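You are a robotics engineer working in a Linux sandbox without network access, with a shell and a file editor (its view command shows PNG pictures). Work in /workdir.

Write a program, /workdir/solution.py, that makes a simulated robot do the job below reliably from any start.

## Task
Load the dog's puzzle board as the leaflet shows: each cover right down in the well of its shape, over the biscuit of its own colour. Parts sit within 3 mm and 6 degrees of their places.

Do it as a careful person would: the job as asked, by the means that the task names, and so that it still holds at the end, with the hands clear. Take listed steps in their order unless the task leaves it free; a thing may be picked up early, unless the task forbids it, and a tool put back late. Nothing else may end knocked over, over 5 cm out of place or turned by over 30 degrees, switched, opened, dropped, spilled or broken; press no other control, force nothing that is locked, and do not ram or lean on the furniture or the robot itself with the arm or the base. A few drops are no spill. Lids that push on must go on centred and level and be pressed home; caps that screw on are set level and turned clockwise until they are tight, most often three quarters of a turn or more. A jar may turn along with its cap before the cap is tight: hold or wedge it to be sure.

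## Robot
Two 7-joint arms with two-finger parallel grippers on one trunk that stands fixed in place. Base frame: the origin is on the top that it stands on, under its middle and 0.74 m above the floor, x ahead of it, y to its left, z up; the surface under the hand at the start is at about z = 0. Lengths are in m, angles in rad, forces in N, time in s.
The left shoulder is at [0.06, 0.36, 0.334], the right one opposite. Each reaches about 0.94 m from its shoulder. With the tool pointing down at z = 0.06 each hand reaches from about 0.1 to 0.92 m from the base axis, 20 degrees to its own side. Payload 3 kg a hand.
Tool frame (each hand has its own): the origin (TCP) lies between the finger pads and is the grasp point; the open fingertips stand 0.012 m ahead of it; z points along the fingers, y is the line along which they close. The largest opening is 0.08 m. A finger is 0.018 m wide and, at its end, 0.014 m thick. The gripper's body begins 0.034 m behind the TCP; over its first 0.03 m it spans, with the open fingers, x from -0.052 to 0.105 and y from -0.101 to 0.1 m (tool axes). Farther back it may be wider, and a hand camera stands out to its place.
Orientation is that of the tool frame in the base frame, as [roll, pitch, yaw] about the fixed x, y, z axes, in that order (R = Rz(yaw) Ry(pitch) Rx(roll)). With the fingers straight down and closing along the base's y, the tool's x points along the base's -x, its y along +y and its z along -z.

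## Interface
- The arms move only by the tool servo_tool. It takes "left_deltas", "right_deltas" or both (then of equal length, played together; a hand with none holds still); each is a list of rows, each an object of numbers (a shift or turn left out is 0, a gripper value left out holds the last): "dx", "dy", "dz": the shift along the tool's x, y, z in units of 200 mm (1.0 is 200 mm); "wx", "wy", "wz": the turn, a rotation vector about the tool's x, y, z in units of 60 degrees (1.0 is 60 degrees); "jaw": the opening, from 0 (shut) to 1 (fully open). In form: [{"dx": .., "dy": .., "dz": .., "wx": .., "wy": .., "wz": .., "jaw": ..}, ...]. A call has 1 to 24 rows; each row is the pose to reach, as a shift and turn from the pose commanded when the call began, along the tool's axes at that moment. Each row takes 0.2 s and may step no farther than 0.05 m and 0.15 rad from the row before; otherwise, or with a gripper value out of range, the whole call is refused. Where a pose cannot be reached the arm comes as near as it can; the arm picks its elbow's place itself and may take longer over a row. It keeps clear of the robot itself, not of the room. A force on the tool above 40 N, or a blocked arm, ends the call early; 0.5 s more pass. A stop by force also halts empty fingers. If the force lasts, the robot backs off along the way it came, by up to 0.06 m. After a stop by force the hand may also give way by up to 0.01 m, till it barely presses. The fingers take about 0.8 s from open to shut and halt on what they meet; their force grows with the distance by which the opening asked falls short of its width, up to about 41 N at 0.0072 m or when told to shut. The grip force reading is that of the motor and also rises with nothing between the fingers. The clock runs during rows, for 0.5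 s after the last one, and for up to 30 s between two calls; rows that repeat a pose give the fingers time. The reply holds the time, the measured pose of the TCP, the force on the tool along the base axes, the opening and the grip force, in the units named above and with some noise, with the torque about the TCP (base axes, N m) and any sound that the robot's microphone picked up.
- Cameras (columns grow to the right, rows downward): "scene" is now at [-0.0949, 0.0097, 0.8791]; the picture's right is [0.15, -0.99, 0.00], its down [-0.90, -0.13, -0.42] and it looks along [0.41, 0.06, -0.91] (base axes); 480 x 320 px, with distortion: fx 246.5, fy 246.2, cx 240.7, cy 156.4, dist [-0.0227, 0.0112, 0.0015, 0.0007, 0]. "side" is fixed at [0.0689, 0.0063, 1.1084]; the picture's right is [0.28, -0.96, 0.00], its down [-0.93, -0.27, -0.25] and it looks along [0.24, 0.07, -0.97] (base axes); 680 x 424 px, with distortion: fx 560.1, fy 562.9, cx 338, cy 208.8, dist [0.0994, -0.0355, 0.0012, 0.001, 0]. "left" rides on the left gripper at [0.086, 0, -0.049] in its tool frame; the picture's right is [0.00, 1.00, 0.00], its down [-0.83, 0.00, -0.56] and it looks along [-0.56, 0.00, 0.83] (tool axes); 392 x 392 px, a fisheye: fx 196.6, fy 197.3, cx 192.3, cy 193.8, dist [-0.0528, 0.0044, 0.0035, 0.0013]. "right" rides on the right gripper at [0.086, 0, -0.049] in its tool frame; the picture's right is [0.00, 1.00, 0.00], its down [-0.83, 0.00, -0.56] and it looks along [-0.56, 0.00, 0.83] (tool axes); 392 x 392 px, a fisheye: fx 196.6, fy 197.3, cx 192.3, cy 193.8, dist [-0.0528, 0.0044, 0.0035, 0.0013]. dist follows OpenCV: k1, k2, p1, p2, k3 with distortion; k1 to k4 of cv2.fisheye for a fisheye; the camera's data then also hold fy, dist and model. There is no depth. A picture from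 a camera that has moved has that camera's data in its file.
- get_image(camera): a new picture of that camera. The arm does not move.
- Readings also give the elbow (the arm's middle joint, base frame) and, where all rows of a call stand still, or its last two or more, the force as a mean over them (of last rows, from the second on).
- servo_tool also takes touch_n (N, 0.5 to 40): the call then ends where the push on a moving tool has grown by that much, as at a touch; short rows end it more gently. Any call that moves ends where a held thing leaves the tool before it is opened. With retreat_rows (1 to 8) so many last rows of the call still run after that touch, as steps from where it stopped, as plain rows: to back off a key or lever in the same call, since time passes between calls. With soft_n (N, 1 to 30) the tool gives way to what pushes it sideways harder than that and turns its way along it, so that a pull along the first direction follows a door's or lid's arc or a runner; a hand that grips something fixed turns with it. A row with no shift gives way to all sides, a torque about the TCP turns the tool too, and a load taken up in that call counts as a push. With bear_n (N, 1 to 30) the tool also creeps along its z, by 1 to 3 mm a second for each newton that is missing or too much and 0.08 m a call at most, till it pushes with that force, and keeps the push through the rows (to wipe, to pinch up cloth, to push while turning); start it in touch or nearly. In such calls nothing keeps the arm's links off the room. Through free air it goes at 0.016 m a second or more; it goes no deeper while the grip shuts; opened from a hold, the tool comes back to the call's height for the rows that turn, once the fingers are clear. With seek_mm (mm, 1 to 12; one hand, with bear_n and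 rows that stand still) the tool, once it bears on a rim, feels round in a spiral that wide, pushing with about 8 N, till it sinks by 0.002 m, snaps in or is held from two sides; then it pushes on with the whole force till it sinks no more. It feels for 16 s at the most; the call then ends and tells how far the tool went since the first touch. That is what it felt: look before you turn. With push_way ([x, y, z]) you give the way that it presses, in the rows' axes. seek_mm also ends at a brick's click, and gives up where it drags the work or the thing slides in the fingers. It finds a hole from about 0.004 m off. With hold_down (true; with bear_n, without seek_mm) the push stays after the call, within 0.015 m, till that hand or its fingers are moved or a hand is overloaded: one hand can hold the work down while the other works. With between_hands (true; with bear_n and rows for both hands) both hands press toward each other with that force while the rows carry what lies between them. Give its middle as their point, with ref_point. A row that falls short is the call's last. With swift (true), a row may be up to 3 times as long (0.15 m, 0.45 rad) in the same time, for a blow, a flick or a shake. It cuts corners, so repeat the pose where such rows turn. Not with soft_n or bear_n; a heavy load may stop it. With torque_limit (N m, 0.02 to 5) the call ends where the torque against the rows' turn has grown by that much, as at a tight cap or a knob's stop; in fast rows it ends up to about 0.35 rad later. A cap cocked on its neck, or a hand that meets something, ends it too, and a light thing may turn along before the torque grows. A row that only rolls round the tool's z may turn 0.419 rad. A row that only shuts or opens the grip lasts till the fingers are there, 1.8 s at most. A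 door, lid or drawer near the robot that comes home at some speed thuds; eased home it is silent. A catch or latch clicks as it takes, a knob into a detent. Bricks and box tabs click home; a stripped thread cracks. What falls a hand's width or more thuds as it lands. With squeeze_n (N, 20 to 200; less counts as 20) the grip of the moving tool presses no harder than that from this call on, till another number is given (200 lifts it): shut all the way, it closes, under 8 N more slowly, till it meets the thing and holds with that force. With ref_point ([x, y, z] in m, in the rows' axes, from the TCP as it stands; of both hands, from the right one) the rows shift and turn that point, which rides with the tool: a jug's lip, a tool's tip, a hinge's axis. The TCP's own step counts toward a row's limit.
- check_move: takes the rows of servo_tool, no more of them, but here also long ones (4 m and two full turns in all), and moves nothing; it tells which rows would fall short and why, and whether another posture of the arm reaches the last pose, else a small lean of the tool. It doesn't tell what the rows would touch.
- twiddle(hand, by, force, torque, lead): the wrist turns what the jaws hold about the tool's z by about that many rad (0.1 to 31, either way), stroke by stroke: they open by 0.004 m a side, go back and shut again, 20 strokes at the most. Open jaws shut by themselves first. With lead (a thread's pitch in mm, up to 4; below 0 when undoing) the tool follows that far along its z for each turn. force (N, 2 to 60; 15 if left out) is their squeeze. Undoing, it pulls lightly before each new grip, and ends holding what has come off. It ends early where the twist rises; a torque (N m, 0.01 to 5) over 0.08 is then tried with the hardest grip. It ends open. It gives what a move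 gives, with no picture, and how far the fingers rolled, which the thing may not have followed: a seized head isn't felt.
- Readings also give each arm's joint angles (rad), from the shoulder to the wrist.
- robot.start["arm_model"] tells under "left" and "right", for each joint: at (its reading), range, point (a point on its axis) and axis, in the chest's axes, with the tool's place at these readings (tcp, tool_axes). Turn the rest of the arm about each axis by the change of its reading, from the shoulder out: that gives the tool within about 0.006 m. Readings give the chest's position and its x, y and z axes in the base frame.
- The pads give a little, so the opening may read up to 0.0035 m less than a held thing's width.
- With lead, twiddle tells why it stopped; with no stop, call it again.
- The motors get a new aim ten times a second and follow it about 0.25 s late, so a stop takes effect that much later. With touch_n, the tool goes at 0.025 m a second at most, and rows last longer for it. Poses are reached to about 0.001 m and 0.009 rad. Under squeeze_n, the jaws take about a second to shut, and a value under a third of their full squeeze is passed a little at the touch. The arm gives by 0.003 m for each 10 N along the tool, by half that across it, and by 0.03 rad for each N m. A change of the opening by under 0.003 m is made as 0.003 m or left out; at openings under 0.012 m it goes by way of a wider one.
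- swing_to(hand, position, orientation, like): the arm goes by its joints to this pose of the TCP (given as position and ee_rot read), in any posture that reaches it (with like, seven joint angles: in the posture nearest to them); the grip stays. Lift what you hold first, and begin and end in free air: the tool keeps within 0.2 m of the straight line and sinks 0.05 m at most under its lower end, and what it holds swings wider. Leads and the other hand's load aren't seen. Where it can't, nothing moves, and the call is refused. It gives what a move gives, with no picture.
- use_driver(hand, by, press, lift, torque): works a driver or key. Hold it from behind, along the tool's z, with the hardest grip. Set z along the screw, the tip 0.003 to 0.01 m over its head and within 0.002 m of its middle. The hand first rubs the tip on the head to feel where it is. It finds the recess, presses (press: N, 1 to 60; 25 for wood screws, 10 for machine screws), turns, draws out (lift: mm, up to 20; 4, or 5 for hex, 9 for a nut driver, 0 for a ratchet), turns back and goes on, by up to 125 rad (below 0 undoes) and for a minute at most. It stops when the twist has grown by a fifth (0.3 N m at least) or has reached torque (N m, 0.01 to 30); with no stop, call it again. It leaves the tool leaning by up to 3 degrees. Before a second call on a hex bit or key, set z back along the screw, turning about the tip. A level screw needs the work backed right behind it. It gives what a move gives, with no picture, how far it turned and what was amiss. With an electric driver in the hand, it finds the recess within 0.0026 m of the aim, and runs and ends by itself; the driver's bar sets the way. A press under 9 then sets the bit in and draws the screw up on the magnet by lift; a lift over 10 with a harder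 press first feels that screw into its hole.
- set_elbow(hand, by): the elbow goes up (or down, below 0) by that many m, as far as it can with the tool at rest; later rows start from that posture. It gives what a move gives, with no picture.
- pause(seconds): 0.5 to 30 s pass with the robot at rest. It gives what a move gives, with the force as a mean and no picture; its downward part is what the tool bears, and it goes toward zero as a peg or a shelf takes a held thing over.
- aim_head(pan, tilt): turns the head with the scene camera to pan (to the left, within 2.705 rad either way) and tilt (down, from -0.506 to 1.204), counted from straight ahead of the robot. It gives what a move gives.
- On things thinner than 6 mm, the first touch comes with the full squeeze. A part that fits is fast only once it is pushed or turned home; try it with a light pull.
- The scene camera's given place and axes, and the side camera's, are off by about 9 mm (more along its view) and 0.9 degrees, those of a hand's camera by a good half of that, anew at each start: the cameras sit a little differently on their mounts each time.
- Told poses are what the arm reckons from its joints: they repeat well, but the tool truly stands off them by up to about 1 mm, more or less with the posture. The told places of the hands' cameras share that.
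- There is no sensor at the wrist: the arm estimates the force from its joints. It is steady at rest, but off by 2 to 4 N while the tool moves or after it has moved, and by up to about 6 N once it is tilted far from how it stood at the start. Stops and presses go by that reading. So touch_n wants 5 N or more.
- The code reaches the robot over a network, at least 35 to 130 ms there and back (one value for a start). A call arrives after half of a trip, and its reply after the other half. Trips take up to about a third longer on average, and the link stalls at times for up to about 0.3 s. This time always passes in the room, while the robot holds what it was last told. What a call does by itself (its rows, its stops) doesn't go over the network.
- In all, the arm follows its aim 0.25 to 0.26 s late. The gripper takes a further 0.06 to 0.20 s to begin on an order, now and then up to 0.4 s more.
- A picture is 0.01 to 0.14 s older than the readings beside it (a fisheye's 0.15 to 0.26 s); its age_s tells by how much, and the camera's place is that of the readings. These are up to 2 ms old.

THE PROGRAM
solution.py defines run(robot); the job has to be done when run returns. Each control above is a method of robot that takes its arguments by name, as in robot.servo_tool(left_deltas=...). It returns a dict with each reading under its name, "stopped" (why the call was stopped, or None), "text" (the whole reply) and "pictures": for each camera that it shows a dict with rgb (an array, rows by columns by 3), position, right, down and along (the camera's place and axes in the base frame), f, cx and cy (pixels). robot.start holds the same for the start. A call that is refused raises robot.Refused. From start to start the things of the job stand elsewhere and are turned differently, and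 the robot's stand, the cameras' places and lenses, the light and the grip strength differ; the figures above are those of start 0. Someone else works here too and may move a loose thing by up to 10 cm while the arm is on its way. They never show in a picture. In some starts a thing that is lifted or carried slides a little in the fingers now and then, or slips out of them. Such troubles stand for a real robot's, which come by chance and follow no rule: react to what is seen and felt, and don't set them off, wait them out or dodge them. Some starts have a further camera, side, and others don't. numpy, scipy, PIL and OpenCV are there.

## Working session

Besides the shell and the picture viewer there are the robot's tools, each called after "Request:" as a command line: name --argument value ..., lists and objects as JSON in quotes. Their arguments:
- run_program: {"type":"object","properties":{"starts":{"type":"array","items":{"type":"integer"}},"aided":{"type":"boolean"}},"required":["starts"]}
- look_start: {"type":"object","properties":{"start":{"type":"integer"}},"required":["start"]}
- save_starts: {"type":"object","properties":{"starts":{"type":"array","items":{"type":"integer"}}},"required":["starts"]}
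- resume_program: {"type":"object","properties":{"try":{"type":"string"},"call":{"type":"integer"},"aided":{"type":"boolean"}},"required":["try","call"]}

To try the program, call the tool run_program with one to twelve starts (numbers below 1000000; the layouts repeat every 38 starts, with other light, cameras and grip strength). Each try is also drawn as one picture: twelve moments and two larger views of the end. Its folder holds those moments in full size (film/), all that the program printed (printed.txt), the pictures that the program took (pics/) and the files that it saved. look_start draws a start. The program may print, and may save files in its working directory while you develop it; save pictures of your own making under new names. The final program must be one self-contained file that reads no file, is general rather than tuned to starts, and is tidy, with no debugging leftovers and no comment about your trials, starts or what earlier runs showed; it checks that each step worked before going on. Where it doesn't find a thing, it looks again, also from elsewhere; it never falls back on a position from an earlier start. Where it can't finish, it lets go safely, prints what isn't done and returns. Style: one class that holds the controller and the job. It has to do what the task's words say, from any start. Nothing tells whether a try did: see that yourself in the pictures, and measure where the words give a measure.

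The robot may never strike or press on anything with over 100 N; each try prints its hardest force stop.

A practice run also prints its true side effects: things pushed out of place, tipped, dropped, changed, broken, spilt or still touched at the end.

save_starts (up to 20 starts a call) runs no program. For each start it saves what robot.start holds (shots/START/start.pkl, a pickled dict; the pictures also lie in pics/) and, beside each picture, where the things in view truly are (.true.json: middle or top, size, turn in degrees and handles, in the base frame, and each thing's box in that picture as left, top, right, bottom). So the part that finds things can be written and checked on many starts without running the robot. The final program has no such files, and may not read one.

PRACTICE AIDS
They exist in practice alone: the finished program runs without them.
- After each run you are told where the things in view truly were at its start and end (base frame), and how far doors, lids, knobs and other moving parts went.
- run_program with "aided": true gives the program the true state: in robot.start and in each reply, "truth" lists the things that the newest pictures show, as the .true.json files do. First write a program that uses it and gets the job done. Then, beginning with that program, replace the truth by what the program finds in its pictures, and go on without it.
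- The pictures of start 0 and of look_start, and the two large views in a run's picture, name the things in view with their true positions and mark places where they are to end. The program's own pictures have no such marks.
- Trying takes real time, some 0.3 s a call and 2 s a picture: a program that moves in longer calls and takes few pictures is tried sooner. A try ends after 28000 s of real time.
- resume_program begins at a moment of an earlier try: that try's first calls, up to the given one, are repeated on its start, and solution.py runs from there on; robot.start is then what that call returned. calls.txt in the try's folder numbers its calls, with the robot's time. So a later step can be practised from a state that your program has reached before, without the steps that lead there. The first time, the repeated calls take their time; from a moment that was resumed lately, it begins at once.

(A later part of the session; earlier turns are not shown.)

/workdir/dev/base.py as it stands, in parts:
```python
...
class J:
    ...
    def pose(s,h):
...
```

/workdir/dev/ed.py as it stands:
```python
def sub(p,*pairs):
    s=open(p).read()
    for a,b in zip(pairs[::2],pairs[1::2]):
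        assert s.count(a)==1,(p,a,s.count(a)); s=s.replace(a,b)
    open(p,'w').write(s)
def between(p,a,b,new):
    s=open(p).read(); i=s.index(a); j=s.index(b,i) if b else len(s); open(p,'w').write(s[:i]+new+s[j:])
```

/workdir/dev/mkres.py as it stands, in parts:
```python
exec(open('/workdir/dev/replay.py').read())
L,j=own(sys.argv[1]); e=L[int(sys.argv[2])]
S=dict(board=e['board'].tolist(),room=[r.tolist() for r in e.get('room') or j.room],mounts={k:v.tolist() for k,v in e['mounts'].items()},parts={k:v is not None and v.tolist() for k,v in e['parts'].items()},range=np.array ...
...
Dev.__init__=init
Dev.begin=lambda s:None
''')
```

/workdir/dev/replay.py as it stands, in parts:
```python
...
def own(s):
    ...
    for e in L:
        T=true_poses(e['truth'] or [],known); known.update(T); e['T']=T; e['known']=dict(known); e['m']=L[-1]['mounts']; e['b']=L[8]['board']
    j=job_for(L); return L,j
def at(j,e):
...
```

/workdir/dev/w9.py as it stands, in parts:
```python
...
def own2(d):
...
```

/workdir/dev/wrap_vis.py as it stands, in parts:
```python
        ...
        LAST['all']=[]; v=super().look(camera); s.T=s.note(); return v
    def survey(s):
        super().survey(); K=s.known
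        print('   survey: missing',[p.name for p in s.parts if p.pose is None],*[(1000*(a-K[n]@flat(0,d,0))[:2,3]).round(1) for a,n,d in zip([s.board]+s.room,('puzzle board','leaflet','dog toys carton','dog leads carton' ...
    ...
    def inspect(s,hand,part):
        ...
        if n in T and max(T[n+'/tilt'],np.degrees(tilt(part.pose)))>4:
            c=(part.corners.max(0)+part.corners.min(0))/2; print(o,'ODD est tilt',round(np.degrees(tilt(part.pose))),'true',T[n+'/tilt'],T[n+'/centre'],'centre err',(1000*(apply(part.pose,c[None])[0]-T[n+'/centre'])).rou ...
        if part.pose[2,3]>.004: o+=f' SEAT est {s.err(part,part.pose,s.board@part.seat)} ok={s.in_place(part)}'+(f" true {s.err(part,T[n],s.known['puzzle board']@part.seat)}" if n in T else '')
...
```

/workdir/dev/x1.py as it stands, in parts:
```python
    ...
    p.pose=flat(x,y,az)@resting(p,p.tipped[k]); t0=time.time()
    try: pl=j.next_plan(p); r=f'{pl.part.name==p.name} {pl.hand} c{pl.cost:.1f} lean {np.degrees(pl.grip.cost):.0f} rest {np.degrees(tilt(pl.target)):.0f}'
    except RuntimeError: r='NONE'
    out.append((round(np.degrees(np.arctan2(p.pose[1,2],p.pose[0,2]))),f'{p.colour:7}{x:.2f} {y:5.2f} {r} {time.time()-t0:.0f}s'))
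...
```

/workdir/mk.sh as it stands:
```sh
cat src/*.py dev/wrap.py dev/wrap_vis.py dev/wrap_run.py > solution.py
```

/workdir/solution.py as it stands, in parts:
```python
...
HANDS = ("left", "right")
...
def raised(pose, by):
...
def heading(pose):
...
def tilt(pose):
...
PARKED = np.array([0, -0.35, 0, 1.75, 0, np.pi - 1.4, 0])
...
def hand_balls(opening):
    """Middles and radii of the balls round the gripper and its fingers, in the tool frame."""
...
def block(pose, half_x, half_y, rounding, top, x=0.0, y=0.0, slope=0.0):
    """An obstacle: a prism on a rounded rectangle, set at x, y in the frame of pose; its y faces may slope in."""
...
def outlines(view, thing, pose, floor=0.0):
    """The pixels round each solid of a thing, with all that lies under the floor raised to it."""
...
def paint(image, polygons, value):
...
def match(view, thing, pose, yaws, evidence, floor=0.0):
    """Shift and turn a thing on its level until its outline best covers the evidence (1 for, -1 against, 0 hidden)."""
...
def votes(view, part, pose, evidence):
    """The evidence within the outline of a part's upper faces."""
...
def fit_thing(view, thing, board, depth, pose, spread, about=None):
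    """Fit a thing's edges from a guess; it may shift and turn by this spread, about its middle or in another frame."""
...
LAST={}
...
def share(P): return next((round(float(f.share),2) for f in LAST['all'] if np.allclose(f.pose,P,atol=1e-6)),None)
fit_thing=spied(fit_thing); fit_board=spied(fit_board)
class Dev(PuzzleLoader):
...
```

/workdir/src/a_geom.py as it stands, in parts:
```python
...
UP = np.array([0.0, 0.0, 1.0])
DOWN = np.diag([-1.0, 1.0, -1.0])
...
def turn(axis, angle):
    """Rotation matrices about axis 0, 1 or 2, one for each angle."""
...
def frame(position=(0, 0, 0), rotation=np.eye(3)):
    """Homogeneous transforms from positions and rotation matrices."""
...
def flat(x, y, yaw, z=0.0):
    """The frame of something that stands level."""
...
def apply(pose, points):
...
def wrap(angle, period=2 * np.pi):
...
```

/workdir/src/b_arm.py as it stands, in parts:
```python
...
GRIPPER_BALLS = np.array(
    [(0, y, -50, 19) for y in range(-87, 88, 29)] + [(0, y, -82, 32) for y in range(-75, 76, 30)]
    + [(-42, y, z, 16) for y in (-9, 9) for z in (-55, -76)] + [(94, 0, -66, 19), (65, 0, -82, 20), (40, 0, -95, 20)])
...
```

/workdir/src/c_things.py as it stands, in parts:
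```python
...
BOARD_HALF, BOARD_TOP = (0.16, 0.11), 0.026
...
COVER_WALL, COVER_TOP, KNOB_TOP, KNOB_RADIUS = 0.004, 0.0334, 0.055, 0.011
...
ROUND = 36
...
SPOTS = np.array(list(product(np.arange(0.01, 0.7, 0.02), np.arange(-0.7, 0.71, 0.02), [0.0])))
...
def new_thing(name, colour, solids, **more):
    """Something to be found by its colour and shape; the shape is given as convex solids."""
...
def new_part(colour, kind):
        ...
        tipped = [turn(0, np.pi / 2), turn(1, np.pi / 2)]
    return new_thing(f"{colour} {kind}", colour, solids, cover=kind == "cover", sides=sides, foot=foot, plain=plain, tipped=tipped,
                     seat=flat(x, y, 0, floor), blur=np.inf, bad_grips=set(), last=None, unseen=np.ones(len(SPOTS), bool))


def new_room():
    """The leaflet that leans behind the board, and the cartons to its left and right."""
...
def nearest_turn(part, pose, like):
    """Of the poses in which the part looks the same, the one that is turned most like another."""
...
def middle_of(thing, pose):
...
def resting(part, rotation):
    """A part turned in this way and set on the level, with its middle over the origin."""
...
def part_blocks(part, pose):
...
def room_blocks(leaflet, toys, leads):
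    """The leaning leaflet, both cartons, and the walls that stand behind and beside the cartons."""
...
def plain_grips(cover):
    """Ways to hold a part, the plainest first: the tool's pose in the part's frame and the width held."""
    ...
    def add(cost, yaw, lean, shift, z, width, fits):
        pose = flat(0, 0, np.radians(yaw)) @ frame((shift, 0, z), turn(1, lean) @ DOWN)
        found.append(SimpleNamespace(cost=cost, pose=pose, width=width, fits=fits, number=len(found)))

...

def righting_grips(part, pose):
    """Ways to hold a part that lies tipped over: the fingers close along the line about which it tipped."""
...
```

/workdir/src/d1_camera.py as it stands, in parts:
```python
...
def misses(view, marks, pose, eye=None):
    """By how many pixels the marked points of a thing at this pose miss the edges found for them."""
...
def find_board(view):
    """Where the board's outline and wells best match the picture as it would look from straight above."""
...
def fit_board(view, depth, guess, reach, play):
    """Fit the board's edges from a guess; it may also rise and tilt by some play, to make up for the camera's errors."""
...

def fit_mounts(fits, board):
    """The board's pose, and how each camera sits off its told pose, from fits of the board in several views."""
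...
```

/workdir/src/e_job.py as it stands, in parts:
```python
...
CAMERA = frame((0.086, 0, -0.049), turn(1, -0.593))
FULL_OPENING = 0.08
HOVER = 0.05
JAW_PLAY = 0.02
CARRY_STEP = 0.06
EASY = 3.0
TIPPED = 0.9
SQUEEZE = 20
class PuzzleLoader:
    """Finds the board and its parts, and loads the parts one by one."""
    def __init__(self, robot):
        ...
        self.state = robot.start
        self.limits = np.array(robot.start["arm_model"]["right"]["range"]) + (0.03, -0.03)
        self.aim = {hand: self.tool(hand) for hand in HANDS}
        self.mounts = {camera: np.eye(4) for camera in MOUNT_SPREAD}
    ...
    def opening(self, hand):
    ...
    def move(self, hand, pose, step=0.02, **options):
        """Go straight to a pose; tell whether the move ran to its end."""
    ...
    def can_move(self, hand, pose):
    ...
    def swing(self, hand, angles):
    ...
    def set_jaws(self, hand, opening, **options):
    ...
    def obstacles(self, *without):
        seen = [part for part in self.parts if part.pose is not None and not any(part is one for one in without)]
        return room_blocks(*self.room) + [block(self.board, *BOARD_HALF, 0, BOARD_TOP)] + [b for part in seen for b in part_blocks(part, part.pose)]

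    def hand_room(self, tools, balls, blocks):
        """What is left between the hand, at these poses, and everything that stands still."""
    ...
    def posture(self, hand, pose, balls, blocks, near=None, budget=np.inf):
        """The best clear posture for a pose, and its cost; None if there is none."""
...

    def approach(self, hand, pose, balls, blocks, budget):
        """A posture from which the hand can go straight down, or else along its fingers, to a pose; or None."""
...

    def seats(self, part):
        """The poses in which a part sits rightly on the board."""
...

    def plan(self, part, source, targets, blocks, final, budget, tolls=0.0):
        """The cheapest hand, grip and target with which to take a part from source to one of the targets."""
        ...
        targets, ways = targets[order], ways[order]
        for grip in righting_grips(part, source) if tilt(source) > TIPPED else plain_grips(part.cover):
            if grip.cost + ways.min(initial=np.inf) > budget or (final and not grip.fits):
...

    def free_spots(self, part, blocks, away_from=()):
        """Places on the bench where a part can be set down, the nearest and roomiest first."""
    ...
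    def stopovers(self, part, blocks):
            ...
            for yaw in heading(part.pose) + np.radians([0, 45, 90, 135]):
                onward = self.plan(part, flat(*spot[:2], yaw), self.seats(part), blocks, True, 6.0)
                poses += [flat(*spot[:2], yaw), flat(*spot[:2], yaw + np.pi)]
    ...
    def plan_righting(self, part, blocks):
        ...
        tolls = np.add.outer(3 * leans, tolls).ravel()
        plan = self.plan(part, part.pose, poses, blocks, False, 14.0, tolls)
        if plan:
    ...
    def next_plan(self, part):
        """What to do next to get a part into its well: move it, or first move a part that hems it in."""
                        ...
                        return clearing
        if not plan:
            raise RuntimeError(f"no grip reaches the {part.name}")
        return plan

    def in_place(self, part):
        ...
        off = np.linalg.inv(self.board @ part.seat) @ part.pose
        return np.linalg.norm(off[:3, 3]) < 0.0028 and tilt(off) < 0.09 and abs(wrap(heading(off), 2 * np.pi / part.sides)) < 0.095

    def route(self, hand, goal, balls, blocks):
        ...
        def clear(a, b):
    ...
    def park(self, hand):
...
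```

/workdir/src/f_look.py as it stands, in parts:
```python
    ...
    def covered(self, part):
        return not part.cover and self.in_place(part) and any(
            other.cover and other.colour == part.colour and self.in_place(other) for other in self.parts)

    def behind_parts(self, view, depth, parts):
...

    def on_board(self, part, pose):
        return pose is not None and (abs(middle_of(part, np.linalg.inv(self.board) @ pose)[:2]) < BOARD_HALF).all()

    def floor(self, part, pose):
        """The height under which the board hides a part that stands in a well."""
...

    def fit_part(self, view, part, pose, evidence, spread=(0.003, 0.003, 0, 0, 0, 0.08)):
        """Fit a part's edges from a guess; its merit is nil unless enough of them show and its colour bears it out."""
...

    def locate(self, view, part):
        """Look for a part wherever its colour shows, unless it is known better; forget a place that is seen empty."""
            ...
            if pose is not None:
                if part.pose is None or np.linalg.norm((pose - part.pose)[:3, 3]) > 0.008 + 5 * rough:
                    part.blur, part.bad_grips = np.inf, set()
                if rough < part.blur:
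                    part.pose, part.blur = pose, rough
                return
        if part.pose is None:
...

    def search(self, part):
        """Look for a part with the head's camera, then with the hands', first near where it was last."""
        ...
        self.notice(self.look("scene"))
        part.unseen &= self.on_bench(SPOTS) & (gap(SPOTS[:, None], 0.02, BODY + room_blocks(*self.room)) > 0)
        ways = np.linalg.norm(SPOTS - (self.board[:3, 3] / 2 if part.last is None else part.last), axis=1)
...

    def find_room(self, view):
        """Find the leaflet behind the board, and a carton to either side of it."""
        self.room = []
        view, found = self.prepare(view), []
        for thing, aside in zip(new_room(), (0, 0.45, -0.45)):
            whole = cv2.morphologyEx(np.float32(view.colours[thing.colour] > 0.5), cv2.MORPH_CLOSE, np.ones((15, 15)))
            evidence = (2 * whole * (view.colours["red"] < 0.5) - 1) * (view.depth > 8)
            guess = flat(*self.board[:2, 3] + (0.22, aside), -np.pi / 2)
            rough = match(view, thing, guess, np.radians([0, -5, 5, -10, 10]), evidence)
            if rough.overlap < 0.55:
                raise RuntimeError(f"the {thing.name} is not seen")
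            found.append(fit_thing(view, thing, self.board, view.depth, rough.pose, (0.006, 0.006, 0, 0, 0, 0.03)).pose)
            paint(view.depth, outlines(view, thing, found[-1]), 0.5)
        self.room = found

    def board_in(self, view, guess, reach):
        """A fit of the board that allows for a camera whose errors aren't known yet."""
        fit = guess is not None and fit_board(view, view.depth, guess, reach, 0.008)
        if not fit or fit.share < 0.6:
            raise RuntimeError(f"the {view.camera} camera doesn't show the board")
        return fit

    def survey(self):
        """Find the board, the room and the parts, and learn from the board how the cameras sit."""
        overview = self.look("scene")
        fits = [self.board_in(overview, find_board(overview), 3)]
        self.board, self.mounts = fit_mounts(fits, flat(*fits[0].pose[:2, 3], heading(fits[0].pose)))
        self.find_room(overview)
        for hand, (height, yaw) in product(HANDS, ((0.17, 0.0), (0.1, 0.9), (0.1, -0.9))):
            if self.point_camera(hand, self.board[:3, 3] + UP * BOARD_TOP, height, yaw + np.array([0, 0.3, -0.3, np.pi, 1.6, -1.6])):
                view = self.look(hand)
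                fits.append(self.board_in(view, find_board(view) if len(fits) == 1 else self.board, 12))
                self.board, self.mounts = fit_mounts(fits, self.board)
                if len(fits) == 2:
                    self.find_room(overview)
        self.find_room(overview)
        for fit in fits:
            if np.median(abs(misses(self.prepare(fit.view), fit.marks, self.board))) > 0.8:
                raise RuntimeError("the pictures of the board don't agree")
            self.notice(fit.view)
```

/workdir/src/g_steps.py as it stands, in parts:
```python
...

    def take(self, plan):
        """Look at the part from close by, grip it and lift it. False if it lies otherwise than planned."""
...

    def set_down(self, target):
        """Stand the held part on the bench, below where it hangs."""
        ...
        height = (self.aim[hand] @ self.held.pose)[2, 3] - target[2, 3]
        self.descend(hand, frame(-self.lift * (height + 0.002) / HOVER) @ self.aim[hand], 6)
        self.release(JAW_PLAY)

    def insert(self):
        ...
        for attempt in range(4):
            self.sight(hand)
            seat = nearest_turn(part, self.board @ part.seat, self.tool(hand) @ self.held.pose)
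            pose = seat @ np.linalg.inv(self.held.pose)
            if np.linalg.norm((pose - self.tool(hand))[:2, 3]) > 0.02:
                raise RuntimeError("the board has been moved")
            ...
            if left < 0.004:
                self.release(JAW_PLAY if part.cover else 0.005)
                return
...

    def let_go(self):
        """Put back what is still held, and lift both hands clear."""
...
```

```bash
cd /workdir; export OMP_NUM_THREADS=1; python - <<'E'
exec(open('dev/ed.py').read())
between('src/c_things.py','def righting_grips',None,'''def tipped_grips(part, pose):
    """Ways to hold a part that lies tipped over: by its knob or its body, across the line about which it tipped."""
    upper = np.arctan2(pose[2, 1], pose[2, 0])
    if part.sides < ROUND:
        upper = wrap(upper - wrap(upper + np.pi / 2, np.pi / part.sides))
    body = (part.solids[0] if part.cover else part.corners) @ turn(2, upper)
    width = np.ptp(body[:, 1])
    widest = body[abs(body[:, 1]) > width / 2 - 0.0002].mean(0)
    holds = [(0.0, UP * 0.048, 0.006, 2 * KNOB_RADIUS)] if part.cover else [(0.0, widest, 0.012, width)]
    holds += [(0.7, widest, back, width) for back in (0.002, 0.006) if width < 0.066]
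    found = []
    for number, (hold, lean, side) in enumerate(product(holds, np.radians(np.arange(40, 140, 10)), (0, np.pi))):
        cost, middle, back, width = hold
        tool = flat(0, 0, upper) @ frame(middle, turn(1, lean)) @ flat(0, 0, side) @ frame(UP * back, DOWN)
        balls = np.c_[apply(tool, GRIPPER_BALLS[:, :3] / 1000), np.ones(len(GRIPPER_BALLS))]
        if all(((balls @ planes.T).max(1) > GRIPPER_BALLS[:, 3] / 1000 - 0.002).all() for planes, _ in part.shape):
            found.append(SimpleNamespace(cost=cost + lean, pose=tool, width=width, fits=False, number=-1 - number))
    return sorted(found, key=lambda grip: grip.cost)


''')
sub('src/e_job.py','righting_grips(part, source)','tipped_grips(part, source)')
sub('dev/x1.py',"lean {np.degrees(pl.grip.cost):.0f}","lean {np.degrees(np.arccos(-pl.grip.pose[2,2])):.0f} w{1000*pl.grip.width:.0f}")
E
(python dev/x1.py cover 1 24 > /tmp/a.txt &  python dev/x1.py biscuit 0 24 > /tmp/b.txt; wait); cat /tmp/a.txt; grep -v True /tmp/b.txt
```

```text
-169 green  0.26  0.21 True right c6.9 lean 60 w56 rest 32 3s
-164 black  0.33  0.24 True right c6.4 lean 100 w22 rest 32 5s
-147 black  0.37  0.26 True right c6.2 lean 90 w22 rest 20 6s
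-133 red    0.21  0.11 True left c6.1 lean 90 w22 rest 20 3s
-118 green  0.18 -0.20 True left c9.2 lean 130 w56 rest 124 46s
-118 yellow 0.32  0.33 True right c5.8 lean 70 w22 rest 20 7s
-111 yellow 0.27  0.21 True left c4.9 lean 70 w22 rest 20 3s
-49 black  0.37  0.23 True right c8.3 lean 110 w62 rest 122 24s
-45 white  0.30  0.40 True left c5.7 lean 70 w22 rest 20 12s
-43 white  0.36  0.26 True right c8.6 lean 100 w63 rest 121 31s
-39 white  0.32 -0.37 True right c6.4 lean 80 w63 rest 20 9s
-24 white  0.22  0.27 True left c5.3 lean 70 w22 rest 20 8s
-19 white  0.26  0.22 True left c5.2 lean 70 w22 rest 20 9s
-11 white  0.18  0.12 True right c5.8 lean 70 w22 rest 20 9s
-6 white  0.43 -0.32 True left c9.1 lean 110 w63 rest 121 39s
9 black  0.35  0.40 True left c10.0 lean 110 w22 rest 122 52s
38 yellow 0.24 -0.35 True left c6.4 lean 80 w22 rest 32 9s
76 green  0.33  0.40 True left c10.3 lean 100 w56 rest 124 45s
77 yellow 0.37  0.26 NONE 18s
80 black  0.19 -0.01 True right c5.2 lean 90 w22 rest 20 5s
100 red    0.29  0.22 True right c7.3 lean 110 w22 rest 120 25s
154 black  0.28  0.16 True left c10.0 lean 100 w22 rest 32 10s
162 black  0.30  0.37 True right c9.0 lean 130 w62 rest 122 27s
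163 white  0.29 -0.33 True left c9.4 lean 100 w63 rest 121 58s
none 1 of 24
-176 white  0.30 -0.42 False left c2.9 lean 15 w18 rest 0 15s
-45 black  0.30  0.40 False right c1.8 lean 15 w22 rest 0 12s
-39 green  0.32 -0.37 False left c1.0 lean 0 w22 rest 0 13s
-38 red    0.26 -0.41 False left c3.6 lean 30 w36 rest 0 16s
46 red    0.44  0.30 NONE 23s
52 yellow 0.23 -0.01 NONE 34s
none 2 of 24
```

```bash
cd /workdir; export OMP_NUM_THREADS=1; cp -r src /tmp/src_bak1; python - <<'E'
exec(open('dev/ed.py').read())
sub('src/c_things.py','''    return new_thing(f"{colour} {kind}", colour, solids, cover=kind == "cover", sides=sides, foot=foot, plain=plain, tipped=tipped,
                     seat=flat(x, y, 0, floor), blur=np.inf, bad_grips=set(), last=None, unseen=np.ones(len(SPOTS), bool))
''','''    return new_thing(f"{colour} {kind}", colour, solids, cover=kind == "cover", sides=sides, foot=foot, plain=plain,
                     tipped=tipped, seat=flat(x, y, 0, floor), blur=np.inf, failures=[], last=None,
                     unseen=np.ones(len(SPOTS), bool))
''',', fits=fits, number=len(found)))',', fits=fits))',
'''    for number, (hold, lean, side) in enumerate(product(holds, np.radians(np.arange(40, 140, 10)), (0, np.pi))):
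        cost, middle, back, width = hold
''','''    for (cost, middle, back, width), lean, side in product(holds, np.radians(np.arange(40, 140, 10)), (0, np.pi)):
''',', fits=False, number=-1 - number))',', fits=False))')
sub('src/e_job.py','''        self.limits = np.array(robot.start["arm_model"]["right"]["range"]) + (0.03, -0.03)
''','''        self.limits = np.array(robot.start["arm_model"]["right"]["range"]) + np.outer(JOINT_MARGINS, (1, -1))
        self.troubles = RuntimeError, robot.Refused
''','JAW_PLAY = 0.02\n','JAW_PLAY, WELL_PLAY = 0.02, 0.005\n','FULL_OPENING = 0.08\n','JOINT_MARGINS = 0.05, 0.03, 0.05, 0.03, 0.08, 0.03, 0.08\nFULL_OPENING = 0.08\n',
'''        return room_blocks(*self.room) + [block(self.board, *BOARD_HALF, 0, BOARD_TOP)] + [b for part in seen for b in part_blocks(part, part.pose)]
''','''        blocks = room_blocks(*self.room) + [block(self.board, *BOARD_HALF, 0, BOARD_TOP)]
        return blocks + [one for part in seen for one in part_blocks(part, part.pose)]

    def on_board(self, part, pose):
        return pose is not None and (abs(middle_of(part, np.linalg.inv(self.board) @ pose)[:2]) < BOARD_HALF).all()

    def sunk(self, part, pose):
        """Whether the fingers have to reach into a well to hold a part at this pose."""
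        return not part.cover and self.on_board(part, pose) and middle_of(part, pose)[2] < BOARD_TOP

    def open_hand(self, part, pose, grip):
        """The balls that have to stay clear when the open hand is round a part."""
        return GRIPPER_BALLS / 1000 if self.sunk(part, pose) else hand_balls(grip.width + JAW_PLAY)
''')
between('src/e_job.py','    def plan(self','    def free_spots','''    def plan(self, part, source, targets, blocks, budget, tolls=0.0):
        """The cheapest hand, grip and target with which to take a part from source to one of the targets."""
        ways = 1.5 * np.linalg.norm((targets - source)[:, :2, 3], axis=1) + tolls
        order = np.argsort(ways)[:np.count_nonzero(ways < budget)]
        if not len(order):
            return None
        best, targets, ways = None, targets[order], ways[order]
        final = self.on_board(part, targets[0])
        for grip in tipped_grips(part, source) if tilt(source) > TIPPED else plain_grips(part.cover):
            if grip.cost + ways[0] > budget or (not grip.fits and (final or self.sunk(part, source))):
                break
            tool = source @ grip.pose
            taking, leaving = (self.open_hand(part, pose, grip) for pose in (source, targets[0]))
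            if self.hand_room(tool, taking, blocks) < 0:
                continue
            free = self.hand_room(targets @ grip.pose, leaving, blocks) > 0
            failed = [hand for hand, old in part.failures if np.linalg.norm((tool - old) * (1, 1, 1, 40)) < 0.7]
            for hand in [hand for hand in HANDS if hand not in failed and free.any()]:
                start = self.approach(hand, tool, taking, blocks, budget - grip.cost - ways[0])
                for target, way in zip(targets[free], ways[free]) if start else ():
                    cost = grip.cost + start.cost + way
                    end = cost < budget and self.approach(hand, target @ grip.pose, leaving, blocks, budget - cost)
                    if end and (cost := cost + end.cost + 0.15 * np.linalg.norm(start.angles - end.angles)) < budget:
                        budget = cost - 0.3
                        best = SimpleNamespace(cost=cost, part=part, source=source, hand=hand, grip=grip,
                                               start=start, end=end, target=target, final=final)
        return best

''')
s=open('src/e_job.py').read().replace('blocks, True, ','blocks, ').replace('blocks, False, ','blocks, '); open('src/e_job.py','w').write(s)
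sub('src/e_job.py','''        if not plan:
            raise RuntimeError(f"no grip reaches the {part.name}")
        return plan
''','''        if not plan and part.failures:
            part.failures.clear()
            return self.next_plan(part)
        return plan
''','''        return np.linalg.norm(off[:3, 3]) < 0.0028 and tilt(off) < 0.09 and abs(wrap(heading(off), 2 * np.pi / part.sides)) < 0.095
''','''        turned = abs(wrap(heading(off), 2 * np.pi / part.sides))
        return np.linalg.norm(off[:3, 3]) < 0.0028 and max(tilt(off), turned) < 0.09
''')
sub('src/f_look.py','''    def on_board(self, part, pose):
        return pose is not None and (abs(middle_of(part, np.linalg.inv(self.board) @ pose)[:2]) < BOARD_HALF).all()

''','','''                if part.pose is None or np.linalg.norm((pose - part.pose)[:3, 3]) > 0.008 + 5 * rough:
                    part.blur, part.bad_grips = np.inf, set()
                if rough < part.blur:
                    part.pose, part.blur = pose, rough
''','''                moved = part.pose is None or np.linalg.norm((pose - part.pose)[:3, 3]) > 0.008 + 5 * rough
                if moved or rough < part.blur:
                    part.pose, part.blur = pose, rough
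''','''        return not part.cover and self.in_place(part) and any(
            other.cover and other.colour == part.colour and self.in_place(other) for other in self.parts)
''','''        return not part.cover and self.in_place(part) and self.in_place(self.mate(part))

    def mate(self, part):
        """The cover of a biscuit, or the biscuit of a cover."""
        return next(other for other in self.parts if other.colour == part.colour and other is not part)
''')
between('src/f_look.py','    def search','        part.unseen &= self.on_bench','''    def overlook(self):
        """Look over the whole bench with the head's camera, with both arms out of the way."""
        for hand in HANDS:
            self.park(hand)
        view = self.look("scene")
        self.track_board(view)
        self.notice(view)

    def search(self, part):
        """Look for a part with the hands' cameras, first near where it was last."""
''')
between('src/f_look.py','    def find_room',None,'''    def find_room(self, view):
        """Find the leaflet behind the board, and a carton to either side of it."""
        known, self.room = self.room, []
        view, self.room, found = self.prepare(view), known, []
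        for thing, aside in zip(new_room(), (0, 0.45, -0.45)):
            whole = cv2.morphologyEx(np.float32(view.colours[thing.colour] > 0.5), cv2.MORPH_CLOSE, np.ones((15, 15)))
            evidence = (2 * whole * (view.colours["red"] < 0.5) - 1) * (view.depth > 8)
            guess = flat(*self.board[:2, 3] + (0.22, aside), -np.pi / 2)
            rough = match(view, thing, guess, np.radians([0, -5, 5, -10, 10]), evidence)
            if rough.overlap < 0.55:
                raise RuntimeError(f"the {thing.name} is not seen")
            spread = (0.006, 0.006, 0, 0, 0, 0.03)
            found.append(fit_thing(view, thing, self.board, view.depth, rough.pose, spread).pose)
            paint(view.depth, outlines(view, thing, found[-1]), 0.5)
        self.room = found

    def survey(self, aside):
        """Find the board, the room and the parts, and learn from the board how the cameras sit."""
        overview = self.look("scene")
        fits = board_in(overview, find_board(overview), 3)
        if not fits:
            raise RuntimeError("the board is not seen")
        self.board, self.mounts = fit_mounts(fits, flat(*fits[0].pose[:2, 3], heading(fits[0].pose)))
        self.find_room(overview)
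        for hand, (height, yaw) in product(HANDS, ((0.17, 0.0), (0.1, 0.9), (0.1, -0.9))):
            yaws = yaw + aside + np.array([0, 0.3, -0.3, np.pi, 1.6, -1.6])
            if self.point_camera(hand, self.board[:3, 3] + UP * BOARD_TOP, height, yaws):
                view = self.look(hand)
                fits += board_in(view, find_board(view) if len(fits) == 1 else self.board, 12)
                self.board, self.mounts = fit_mounts(fits, self.board)
                if len(fits) == 2:
                    self.find_room(overview)
        self.find_room(overview)
        cameras = [fit.view.camera for fit in fits]
        worst = max(np.median(abs(misses(self.prepare(fit.view), fit.marks, self.board))) for fit in fits)
        if min(map(cameras.count, HANDS)) < 2 or worst > 0.8:
            raise RuntimeError("the pictures of the board don't agree")
        for fit in fits:
            self.notice(fit.view)

''')
sub('src/d1_camera.py','''def fit_mounts(''','''def board_in(view, guess, reach):
    """A list of at most one good fit of the board, which allows for a camera whose errors aren't known yet."""
    fits = [] if guess is None else [fit_board(view, view.depth, guess, reach, 0.008)]
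    return [fit for fit in fits if fit.share > 0.6]


def fit_mounts(''')
between('src/g_steps.py','    def take','    def set_down','''    def play(self, part, pose):
        """How much wider than a part the fingers open round it."""
        return WELL_PLAY if self.sunk(part, pose) else JAW_PLAY

    def take(self, plan):
        """Look at the part from close by, grip it and lift it. False if it lies otherwise than planned."""
        part, hand, grip, planned = plan.part, plan.hand, plan.grip, plan.source
        play = self.play(part, planned)
        self.set_jaws(hand, grip.width + play)
        self.travel(hand, plan.start.angles)
        self.lift = plan.start.lift
        self.inspect(hand, part)
        if part.pose is None:
            raise RuntimeError(f"the {part.name} is no longer where it was")
        part.pose = nearest_turn(part, part.pose, planned)
        change = np.linalg.inv(planned) @ part.pose
        upright_knob = part.cover and max(tilt(planned), tilt(part.pose)) < 0.1
        pose = (frame((part.pose - planned)[:3, 3]) @ planned if upright_knob else part.pose) @ grip.pose
        if (np.linalg.norm(change[:3, 3]) > 0.008 or abs(heading(change)) > 0.2 or tilt(change) > 0.2
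                or self.in_place(part)
                or self.hand_room(pose, self.open_hand(part, part.pose, grip), self.obstacles(part)) < -0.0015):
            return False
        self.move(hand, frame(0.7 * self.lift) @ pose)
        if not self.can_move(hand, pose):
            raise RuntimeError(f"the {hand} arm can't get down to the {part.name}")
        if self.descend(hand, pose, 10) > 0.003:
            raise RuntimeError(f"the {hand} hand met something above the {part.name}")
        self.set_jaws(hand, 0, squeeze_n=SQUEEZE)
        if abs(self.opening(hand) + 0.001 - grip.width) > 0.004:
            self.set_jaws(hand, min(grip.width, self.opening(hand)) + play)
            raise RuntimeError(f"the fingers didn't close on the {part.name}")
        inside = np.linalg.inv(self.tool(hand)) @ part.pose
        inside[1, 3] = 0
        if not part.cover:
            inside = inside @ flat(0, 0, wrap(np.arctan2(-inside[1, 0], inside[1, 1]), np.pi / 2))
        self.held = SimpleNamespace(hand=hand, part=part, pose=inside, origin=part.pose, start=plan.start)
        self.rise(hand)
        return True

    def release(self):
        """Open the fingers and rise; a part that is nearly upright is taken to settle on its foot."""
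        held, self.held = self.held, None
        pose = self.tool(held.hand) @ held.pose
        if tilt(pose) < TIPPED:
            lowest = apply(pose, held.part.foot)[:, 2].min()
            level = min((0, held.part.seat[2, 3], BOARD_TOP), key=lambda height: abs(height - lowest))
            pose = flat(*pose[:2, 3], heading(pose), level)
        held.part.pose = pose
        self.set_jaws(held.hand, self.opening(held.hand) + self.play(held.part, pose))
        self.rise(held.hand)

''')
sub('src/g_steps.py','self.release(JAW_PLAY)','self.release()','self.release(JAW_PLAY if part.cover else 0.005)','self.release()',
'''            self.sight(hand)
''','''            self.sight(hand)
            if part.cover and not self.in_place(self.mate(part)):
                raise RuntimeError(f"the {self.mate(part).name} is not in its pocket")
''')
between('src/g_steps.py','    def let_go',None,'''    def put_back(self):
        self.travel(self.held.hand, self.held.start.angles)
        self.lift = self.held.start.lift

    def let_go(self):
        """Put back what is still held, and lift both hands clear."""
        if self.held:
            self.attempt(self.put_back)
        if self.held:
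            self.set_down(self.held.origin)
        for hand in HANDS:
            if self.tool(hand)[2, 3] < 0.065:
                self.rise(hand)

    # ------------------------------------------------------------ the whole job

    def attempt(self, step, *arguments):
        """Run a step; tell whether it ran without trouble."""
        try:
            step(*arguments)
        except self.troubles as trouble:
            print(f"Trouble: {trouble}")
            return False
        return True

    def carry(self, plan):
        """Carry a plan out; if its grip is of no use, note that, so that another is tried next."""
        plan.part.failures.append((plan.hand, plan.source @ plan.grip.pose))
        taken = self.take(plan)
        plan.part.failures.pop()
        if taken:
            self.put(plan)

    def load(self, part):
        """Work on one part until it is seen to be in its place; a cover waits for its biscuit."""
        for _ in range(12):
            if part.pose is None and not (self.attempt(self.overlook) and self.attempt(self.search, part)):
                return
            if self.in_place(part) or part.cover and not self.in_place(self.mate(part)):
                return
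            plan = self.next_plan(part)
            if not plan:
                print(f"Trouble: no grip reaches the {part.name}")
                return
            if not self.attempt(self.carry, plan):
                self.attempt(self.let_go)
                self.attempt(self.overlook)

    def begin(self, aside):
        """Take both arms out of the way, turn the head if asked to, and survey the bench."""
        for hand in HANDS:
            if self.room:
                self.park(hand)
            else:
                self.move(hand, raised(self.aim[hand], 0.06), step=0.03)
                self.swing(hand, PARKED)
        if aside:
            self.state = self.robot.aim_head(pan=aside / 3, tilt=1.1)
        self.survey(aside)

    def work(self):
        if not any(self.attempt(self.begin, aside) for aside in (0, 0.2, -0.2, 0.5, -0.5)):
            print("Nothing is loaded: the board and the things round it could not be measured.")
            return
        for part in self.parts:
            if part.pose is None:
                self.attempt(self.search, part)
        for _ in range(3):
            for part in self.parts:
                self.load(part)
            self.attempt(self.let_go)
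            self.attempt(self.overlook)
            left = [part.name for part in self.parts if not self.in_place(part)]
            if not left:
                print("The board is loaded.")
                return
        print("Not in place: " + ", ".join(left))


def run(robot):
    PuzzleLoader(robot).work()
''')
sub('dev/wrap_vis.py','def survey(s):\n        super().survey();','def survey(s,a):\n        super().survey(a);')
sub('dev/mkres.py','Dev.begin=lambda s:None','Dev.begin=lambda s,a:None',"L,j=own(sys.argv[1])","L,j=own(sys.argv[1])")
sub('dev/replay.py',"L[8]['board']","L[min(8,len(L)-1)]['board']")
sub('dev/x1.py',"except RuntimeError","except AttributeError")
E
python dev/mkres.py runs/017_start103 39 && python -m pyflakes solution.py 2>&1 | head
```

```text
python3.13: No module named pyflakes
```

Request:
resume_program --try "017_start103" --call 258 --aided true

```text
start 103: the program ran to its end; ended at 435 s after 94 calls; force stops 0; side effects: none; picture: runs/019_start103/film.png
truly, at the start (base frame, m): puzzle board middle [0.385, -0.005, 0.013], turned -88.0 degrees; bone biscuit middle [0.2, -0.231, 0.008], turned -79.0 degrees; round cover middle [0.42, 0.202, 0.028], turned -88.0 degrees; bone biscuit middle [0.176, 0.088, 0.008], turned 68.0 degrees; square cover middle [0.355, -0.271, 0.028], turned -52.0 degrees; bone biscuit middle [0.166, -0.314, 0.008], turned -51.0 degrees; six-sided cover middle [0.402, 0.299, 0.028], turned -93.0 degrees; bone biscuit middle [0.234, -0.117, 0.008], turned 157.0 degrees; three-sided cover middle [0.39, -0.445, 0.028], turned 144.0 degrees; bone biscuit middle [0.249, 0.223, 0.008], turned -27.0 degrees; five-sided cover middle [0.407, 0.463, 0.028], turned 64.0 degrees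; dog toys carton middle [0.615, 0.45, 0.045], turned -93.0 degrees; leaflet middle [0.619, 0.007, 0.133], turned -90.0 degrees; dog leads carton middle [0.62, -0.44, 0.045], turned -88.0 degrees
truly, at the end (base frame, m): puzzle board middle [0.384, -0.005, 0.013], turned -88.0 degrees; round cover middle [0.431, 0.099, 0.044], turned -178.0 degrees; square cover middle [0.434, -0.004, 0.044], turned 1.0 degrees; six-sided cover middle [0.437, -0.106, 0.044], turned 152.0 degrees; bone biscuit middle [0.32, 0.054, 0.016], turned -89.0 degrees; three-sided cover middle [0.315, 0.042, 0.044], turned 152.0 degrees; bone biscuit middle [0.335, -0.066, 0.016], turned -89.0 degrees; five-sided cover middle [0.333, -0.069, 0.044], turned 128.0 degrees
Trouble: the left hand met something above the white cover
The board is loaded.
cpu 15 calls 94 pics 12
```

```bash
cd /workdir; cut -c1-170 runs/019_start103/dev.txt | uniq -c | head -40; sed -n 1,60p runs/019_start103/calls.txt | awk '{printf "%s:%s:%s ", $1,$2,substr($4,1,5)}' | cut -c1-200; tail -40 runs/019_start103/calls.txt | awk '{printf "%s:%s ", $2,substr($4,1,5)}'
```

```text
      1    [4] SEARCH white cover 1 pics [0.313 0.327 0.037] [ 0.331  0.345 -0.025]
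      1 [4] t=316 white cover left final=False cost 5.8 lean 90 w22 sh6
      1    [8] p1 inspect ODD est tilt 121 true 122 [0.331 0.342 0.024] centre err [ 0.7 -3.3  1.8] share 0.44
      1    [12] down: left 28.7 [1.6, 0.0, -0.4] opening 0.0414
      1 Trouble: the left hand met something above the white cover
      1 [17] t=340 white cover left final=False cost 5.9 lean 80 w63 sh12
      1    [21] p3 inspect ODD est tilt 121 true 122 [0.329 0.341 0.024] centre err [-1.1 -6.1  1.8] share 0.63
      1    [29] down: left 0.0 [0.8, -0.1, -0.2] opening 0.0633
      1    [33] p4 inspect share 0.82 err [ 1.1 -1.5  0.  -0. ] tilt 0
      1 [33] t=370 white cover right final=True cost 1.4 lean 0 w22 sh0
      1    [39] p5 inspect share 0.64 err [-0.3  0.3  0.  -0.5] tilt 0
      1    [55] p6 sight [ 1.4  0.9 -1.3 -0.   0.4] 0.73 board [ 0.3 -1.3] 0.98 true [ 0.2  0.  -0.4 -1.1] 0
      1    [57] down: left 4.0 [0.8, 2.1, 3.1] opening 0.0207
      1    [61] p7 inspect SEAT est [0.7 0.2 0.  0.6] ok=True true [ 1.4 -0.3  0.   0. ] share 0.67 err [-0.7  1.   0.  -0.4] tilt 0
      1 [61] t=400 yellow cover right final=True cost 1.7 lean 0 w22 sh0
      1    [66] p8 inspect share 0.78 err [ 0.1  0.4  0.  -0.5] tilt 0
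      1    [84] p9 sight [-0.4  0.8  0.  -0.7 -0.2] 0.91 board [-1.5  0.1] 1.0 true [-0.8 -0.2  0.2 -0.6] 0
      1    [86] down: left 3.1 [1.0, 0.7, 2.2] opening 0.0207
      1    [90] p10 inspect SEAT est [ 0.2 -0.4  0.   0. ] ok=True true [0.9 0.2 0.  0. ] share 0.81 err [-0.3  1.2  0.  -1. ] tilt 0
      1 The board is loaded.
1:1.0:servo 2:2.7:swing 3:3.9:servo 4:5.6:swing 5:6.7:pause 6:6.7:get_i 7:9.9:swing 8:11.4:swing 9:12.4:pause 10:12.5:get_i 11:16.1:swing 12:17.1:pause 13:17.1:get_i 14:20.4:swing 15:21.5:pause 16:21.
394.1:get_i 395.2:servo 397.2:servo 398.3:servo 399.5:servo 400.5:pause 400.6:get_i 402.0:servo 403.6:swing 405.5:swing 406.8:pause 406.8:get_i 407.8:servo 407.8:check 409.8:servo 410.9:servo 412.1:servo 413.0:swing 413.9:swing 414.8:swing 415.7:swing 416.7:swing 417.9:swing 419.1:swing 420.4:swing 421.4:swing 422.3:swing 423.1:swing 424.2:pause 424.2:get_i 425.4:servo 427.4:servo 428.4:servo 429.5:servo 430.6:pause 430.6:get_i 432.4:swing 434.1:swing 435.2:pause 435.2:get_i 
```

View /workdir/runs/019_start103/film.png

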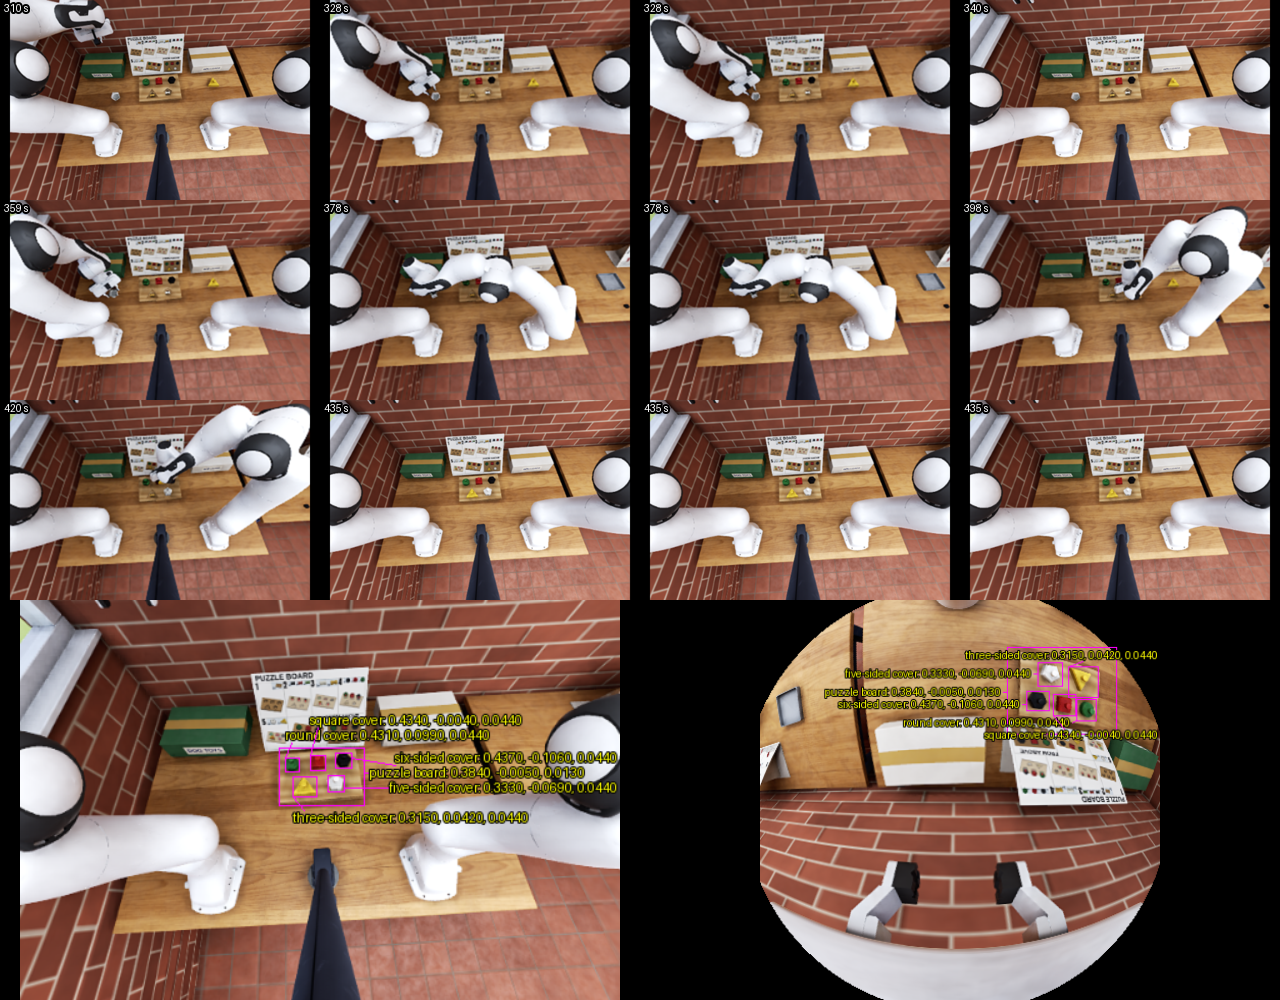

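```bash
cd /workdir; export OMP_NUM_THREADS=1; python - <<'E'
exec(open('dev/ed.py').read())
between('src/e_job.py','    def approach','    def seats','''    def approach(self, hand, pose, balls, blocks, budget, overhung=False):
        """A posture from which the hand can go straight down, or else along its fingers, to a pose; or None."""
        low = self.posture(hand, pose, balls, blocks, budget=budget)
        along = pose[:3, 2] * HOVER / min(pose[2, 2], -0.3)
        for extra, lift in enumerate([along] if overhung else [UP * HOVER, along]) if low else ():
            if lift is not along or self.hand_room(frame(np.outer((0.3, 0.6), lift)) @ pose, balls, blocks).min() > 0:
                high = self.posture(hand, frame(lift) @ pose, balls, blocks, near=low.angles, budget=budget - extra)
                if high:
                    return SimpleNamespace(angles=high.angles, lift=lift, cost=max(low.cost, high.cost) + extra)
        return None

''')
sub('src/e_job.py','''        final = self.on_board(part, targets[0])
        for grip in tipped_grips(part, source) if tilt(source) > TIPPED else plain_grips(part.cover):
''','''        final, tipped = self.on_board(part, targets[0]), tilt(source) > TIPPED
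        for grip in tipped_grips(part, source) if tipped else plain_grips(part.cover):
''','blocks, budget - grip.cost - ways[0])','blocks, budget - grip.cost - ways[0], tipped and part.cover)')
sub('src/g_steps.py','frame(-self.lift * (height + 0.002) / HOVER)','frame(-self.lift * (height + 0.002) / self.lift[2])')
E
cat > dev/x3.py <<'E'
exec(open('/workdir/dev/w9.py').read().rsplit("\nif __name__",1)[0])
for d,I in(('runs/018_start103',(1,2,4)),('runs/019_start103',(1,3))):
    L,j=own2(d); p=j.P['white cover']
    for i in I:
        v=at(j,L[i]); ev=j.evidence(v,p)
        G=max(j.odd_fits(v,p,p.pose,ev),key=lambda f:f.merit).pose if tilt(p.pose)<1 else p.pose
        G=flat(*middle_of(p,G)[:2],0)@resting(p,G[:3,:3])
        for sp in((0.003,0.003,0,0,0,0.08),(0.003,0.003,0.0003,0,0,0.08),(0.003,0.003,0.001,0.01,0.01,0.08)):
            f=j.fit_part(v,p,G,ev,sp); print(i,round(f.share,2),(1000*apply(f.pose,np.array([[0,0,.048]]))[0]).round(1),end=' | ')
        print()
E
python dev/x3.py
```

```text
1 0.56 [347.7 350.4  12.3] | 1 0.58 [347.5 350.6  12.1] | 1 0.85 [344.9 349.1  14.9] | 
2 0.49 [345.4 348.2  12.4] | 2 0.81 [346.7 349.3  13.7] | 2 0.85 [347.2 349.9  14. ] | 
4 0.6 [347.2 350.6  12.3] | 4 0.6 [347.3 350.6  12.2] | 4 0.83 [345.1 348.7  15.1] | 
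1 0.44 [344.6 348.2  12.3] | 1 0.86 [346.5 349.6  14. ] | 1 0.88 [346.8 349.7  14.1] | 
3 0.63 [340.1 345.3  12.3] | 3 0.84 [344.3 348.1  14. ] | 3 0.93 [345.2 348.6  14.3] | 
```

```bash
cd /workdir; export OMP_NUM_THREADS=1; grep -h "down: left" runs/017*/dev.txt | awk '{print $NF}' | sort | uniq -c | tr '\n' ';'; python - <<'E'
exec(open('dev/ed.py').read())
between('src/f_look.py','    def fit_part','    def locate','''    def fit_part(self, view, part, pose, evidence, play=0.0):
        """Fit a part's edges from a guess; by play it may also rise and tilt.

        The merit is nil unless enough edges show and the colour bears them out; odd poses have to fit better.
        """
        tipped = tilt(pose) > TIPPED
        play = max(play, 0.001 * (tipped and part.cover))
        depth = self.behind_parts(view, view.depth, [other for other in self.parts if other is not part])
        spread = np.array([0.003, 0.003, 0, 0, 0, 0.15 if tipped else 0.08]) + play * np.array([0.4, 0.4, 1, 20, 20, 4])
        fit = fit_thing(view, part, self.board, depth, pose, spread)
        said = votes(view, part, fit.pose, evidence)
        borne_out = fit.hits > 25 and np.maximum(said, said * (0.2 if tipped else 1)).sum() > 0
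        fit.merit = borne_out * (fit.share - 0.06 * (tilt(fit.pose) > 0.1) - 30 * play * (not tipped))
        return fit

    def match_part(self, view, part, pose, evidence, yaws=None):
        yaws = np.arange(0, 2 * np.pi / part.sides, 0.25) if yaws is None else yaws
        return match(view, part, pose, yaws, evidence, self.floor(part, pose))

    def other_fits(self, view, part, pose, evidence):
        """Fits of a part that shows about here, in all the ways it may lie: upright, askew or tipped over."""
        eye, tried, fits = view.pose[:3, 3], [], []
        for stand in self.stands(part, eye, middle_of(part, pose) - eye):
            upright = self.match_part(view, part, stand, evidence).pose
            fits.append(self.fit_part(view, part, upright, evidence))
            askew = self.fit_part(view, part, upright, evidence, 0.006)
            if tilt(askew.pose) > 0.1 and apply(askew.pose, part.foot)[:, 2].min() > -0.0015:
                fits.append(askew)
            for rotation, yaw in product(part.tipped, np.arange(8 if part.cover else 4) * np.pi / 4):
                guess = stand @ flat(0, 0, yaw) @ resting(part, rotation)
                tried.append(self.match_part(view, part, guess, evidence, (-0.26, 0, 0.26)))
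        tried.sort(key=lambda one: -one.overlap)
        return fits + [self.fit_part(view, part, one.pose, evidence) for one in tried[:6]]

    def recognise(self, view, part, guesses, evidence, odd):
        """The exact pose of a part that is thought to be near these poses, or None; odd, it may also have tipped."""
        fits = [self.fit_part(view, part, pose, evidence) for pose in guesses]
        if odd and (part.last is not None or max(fit.merit for fit in fits) < 0.68):
            fits += self.other_fits(view, part, guesses[-1], evidence)
        best = max(fits, key=lambda fit: fit.merit + 0.03 * (fit is fits[0]))
        return best.pose if best.merit > 0.42 else None

''')
sub('dev/wrap_vis.py',"'share',share(part.pose)); return v","'share',share(part.pose),'upright',max([round(float(f.share),2) for f in LAST['all'] if tilt(f.pose)<.01 and np.linalg.norm((f.pose-part.pose)[:2,3])<.03],default=None)); return v")
E
cat > dev/wrap_stage.py <<'E'
STAGE={}
_load=Dev.load
def load(s,part):
    k=STAGE.pop(part.name,None)
    if k is not None and part.pose is not None:
        B=s.obstacles(part); rng=np.random.default_rng(int(s.state['t']*10))
        for _ in range(4):
            T=np.array([flat(*sp[:2],y)@resting(part,part.tipped[k]) for sp in islice(s.free_spots(part,B),6) for y in np.arange(8)*np.pi/4])
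            pl=s.plan(part,part.pose,T,B,25,rng.uniform(0,2,len(T)))
            print('   STAGE',part.name,k,pl and round(pl.cost,1))
            if not pl: break
            try:
                if s.take(pl):
                    s.travel(pl.hand,pl.end.angles); s.lift=pl.end.lift; s.set_down(pl.target); s.lose(part,part.pose); break
            except s.troubles as e: print('   STAGE',e); s.attempt(s.let_go); break
    _load(s,part)
Dev.load=load
E
sh mk.sh; cat dev/wrap_stage.py >> solution.py; echo "STAGE.update({'black biscuit':0,'red biscuit':1,'white biscuit':0,'yellow biscuit':0,'black cover':0,'red cover':0,'green cover':0,'yellow cover':0})" >> solution.py; python -c "import solution"
```

```text
      2 0.0163;      3 0.0165;      3 0.0166;      9 0.0167;      5 0.017;      2 0.0171;      1 0.0173;     10 0.0207;     17 0.0208;      5 0.0209;      1 0.0343;      3 0.0346;      1 0.0348;
```

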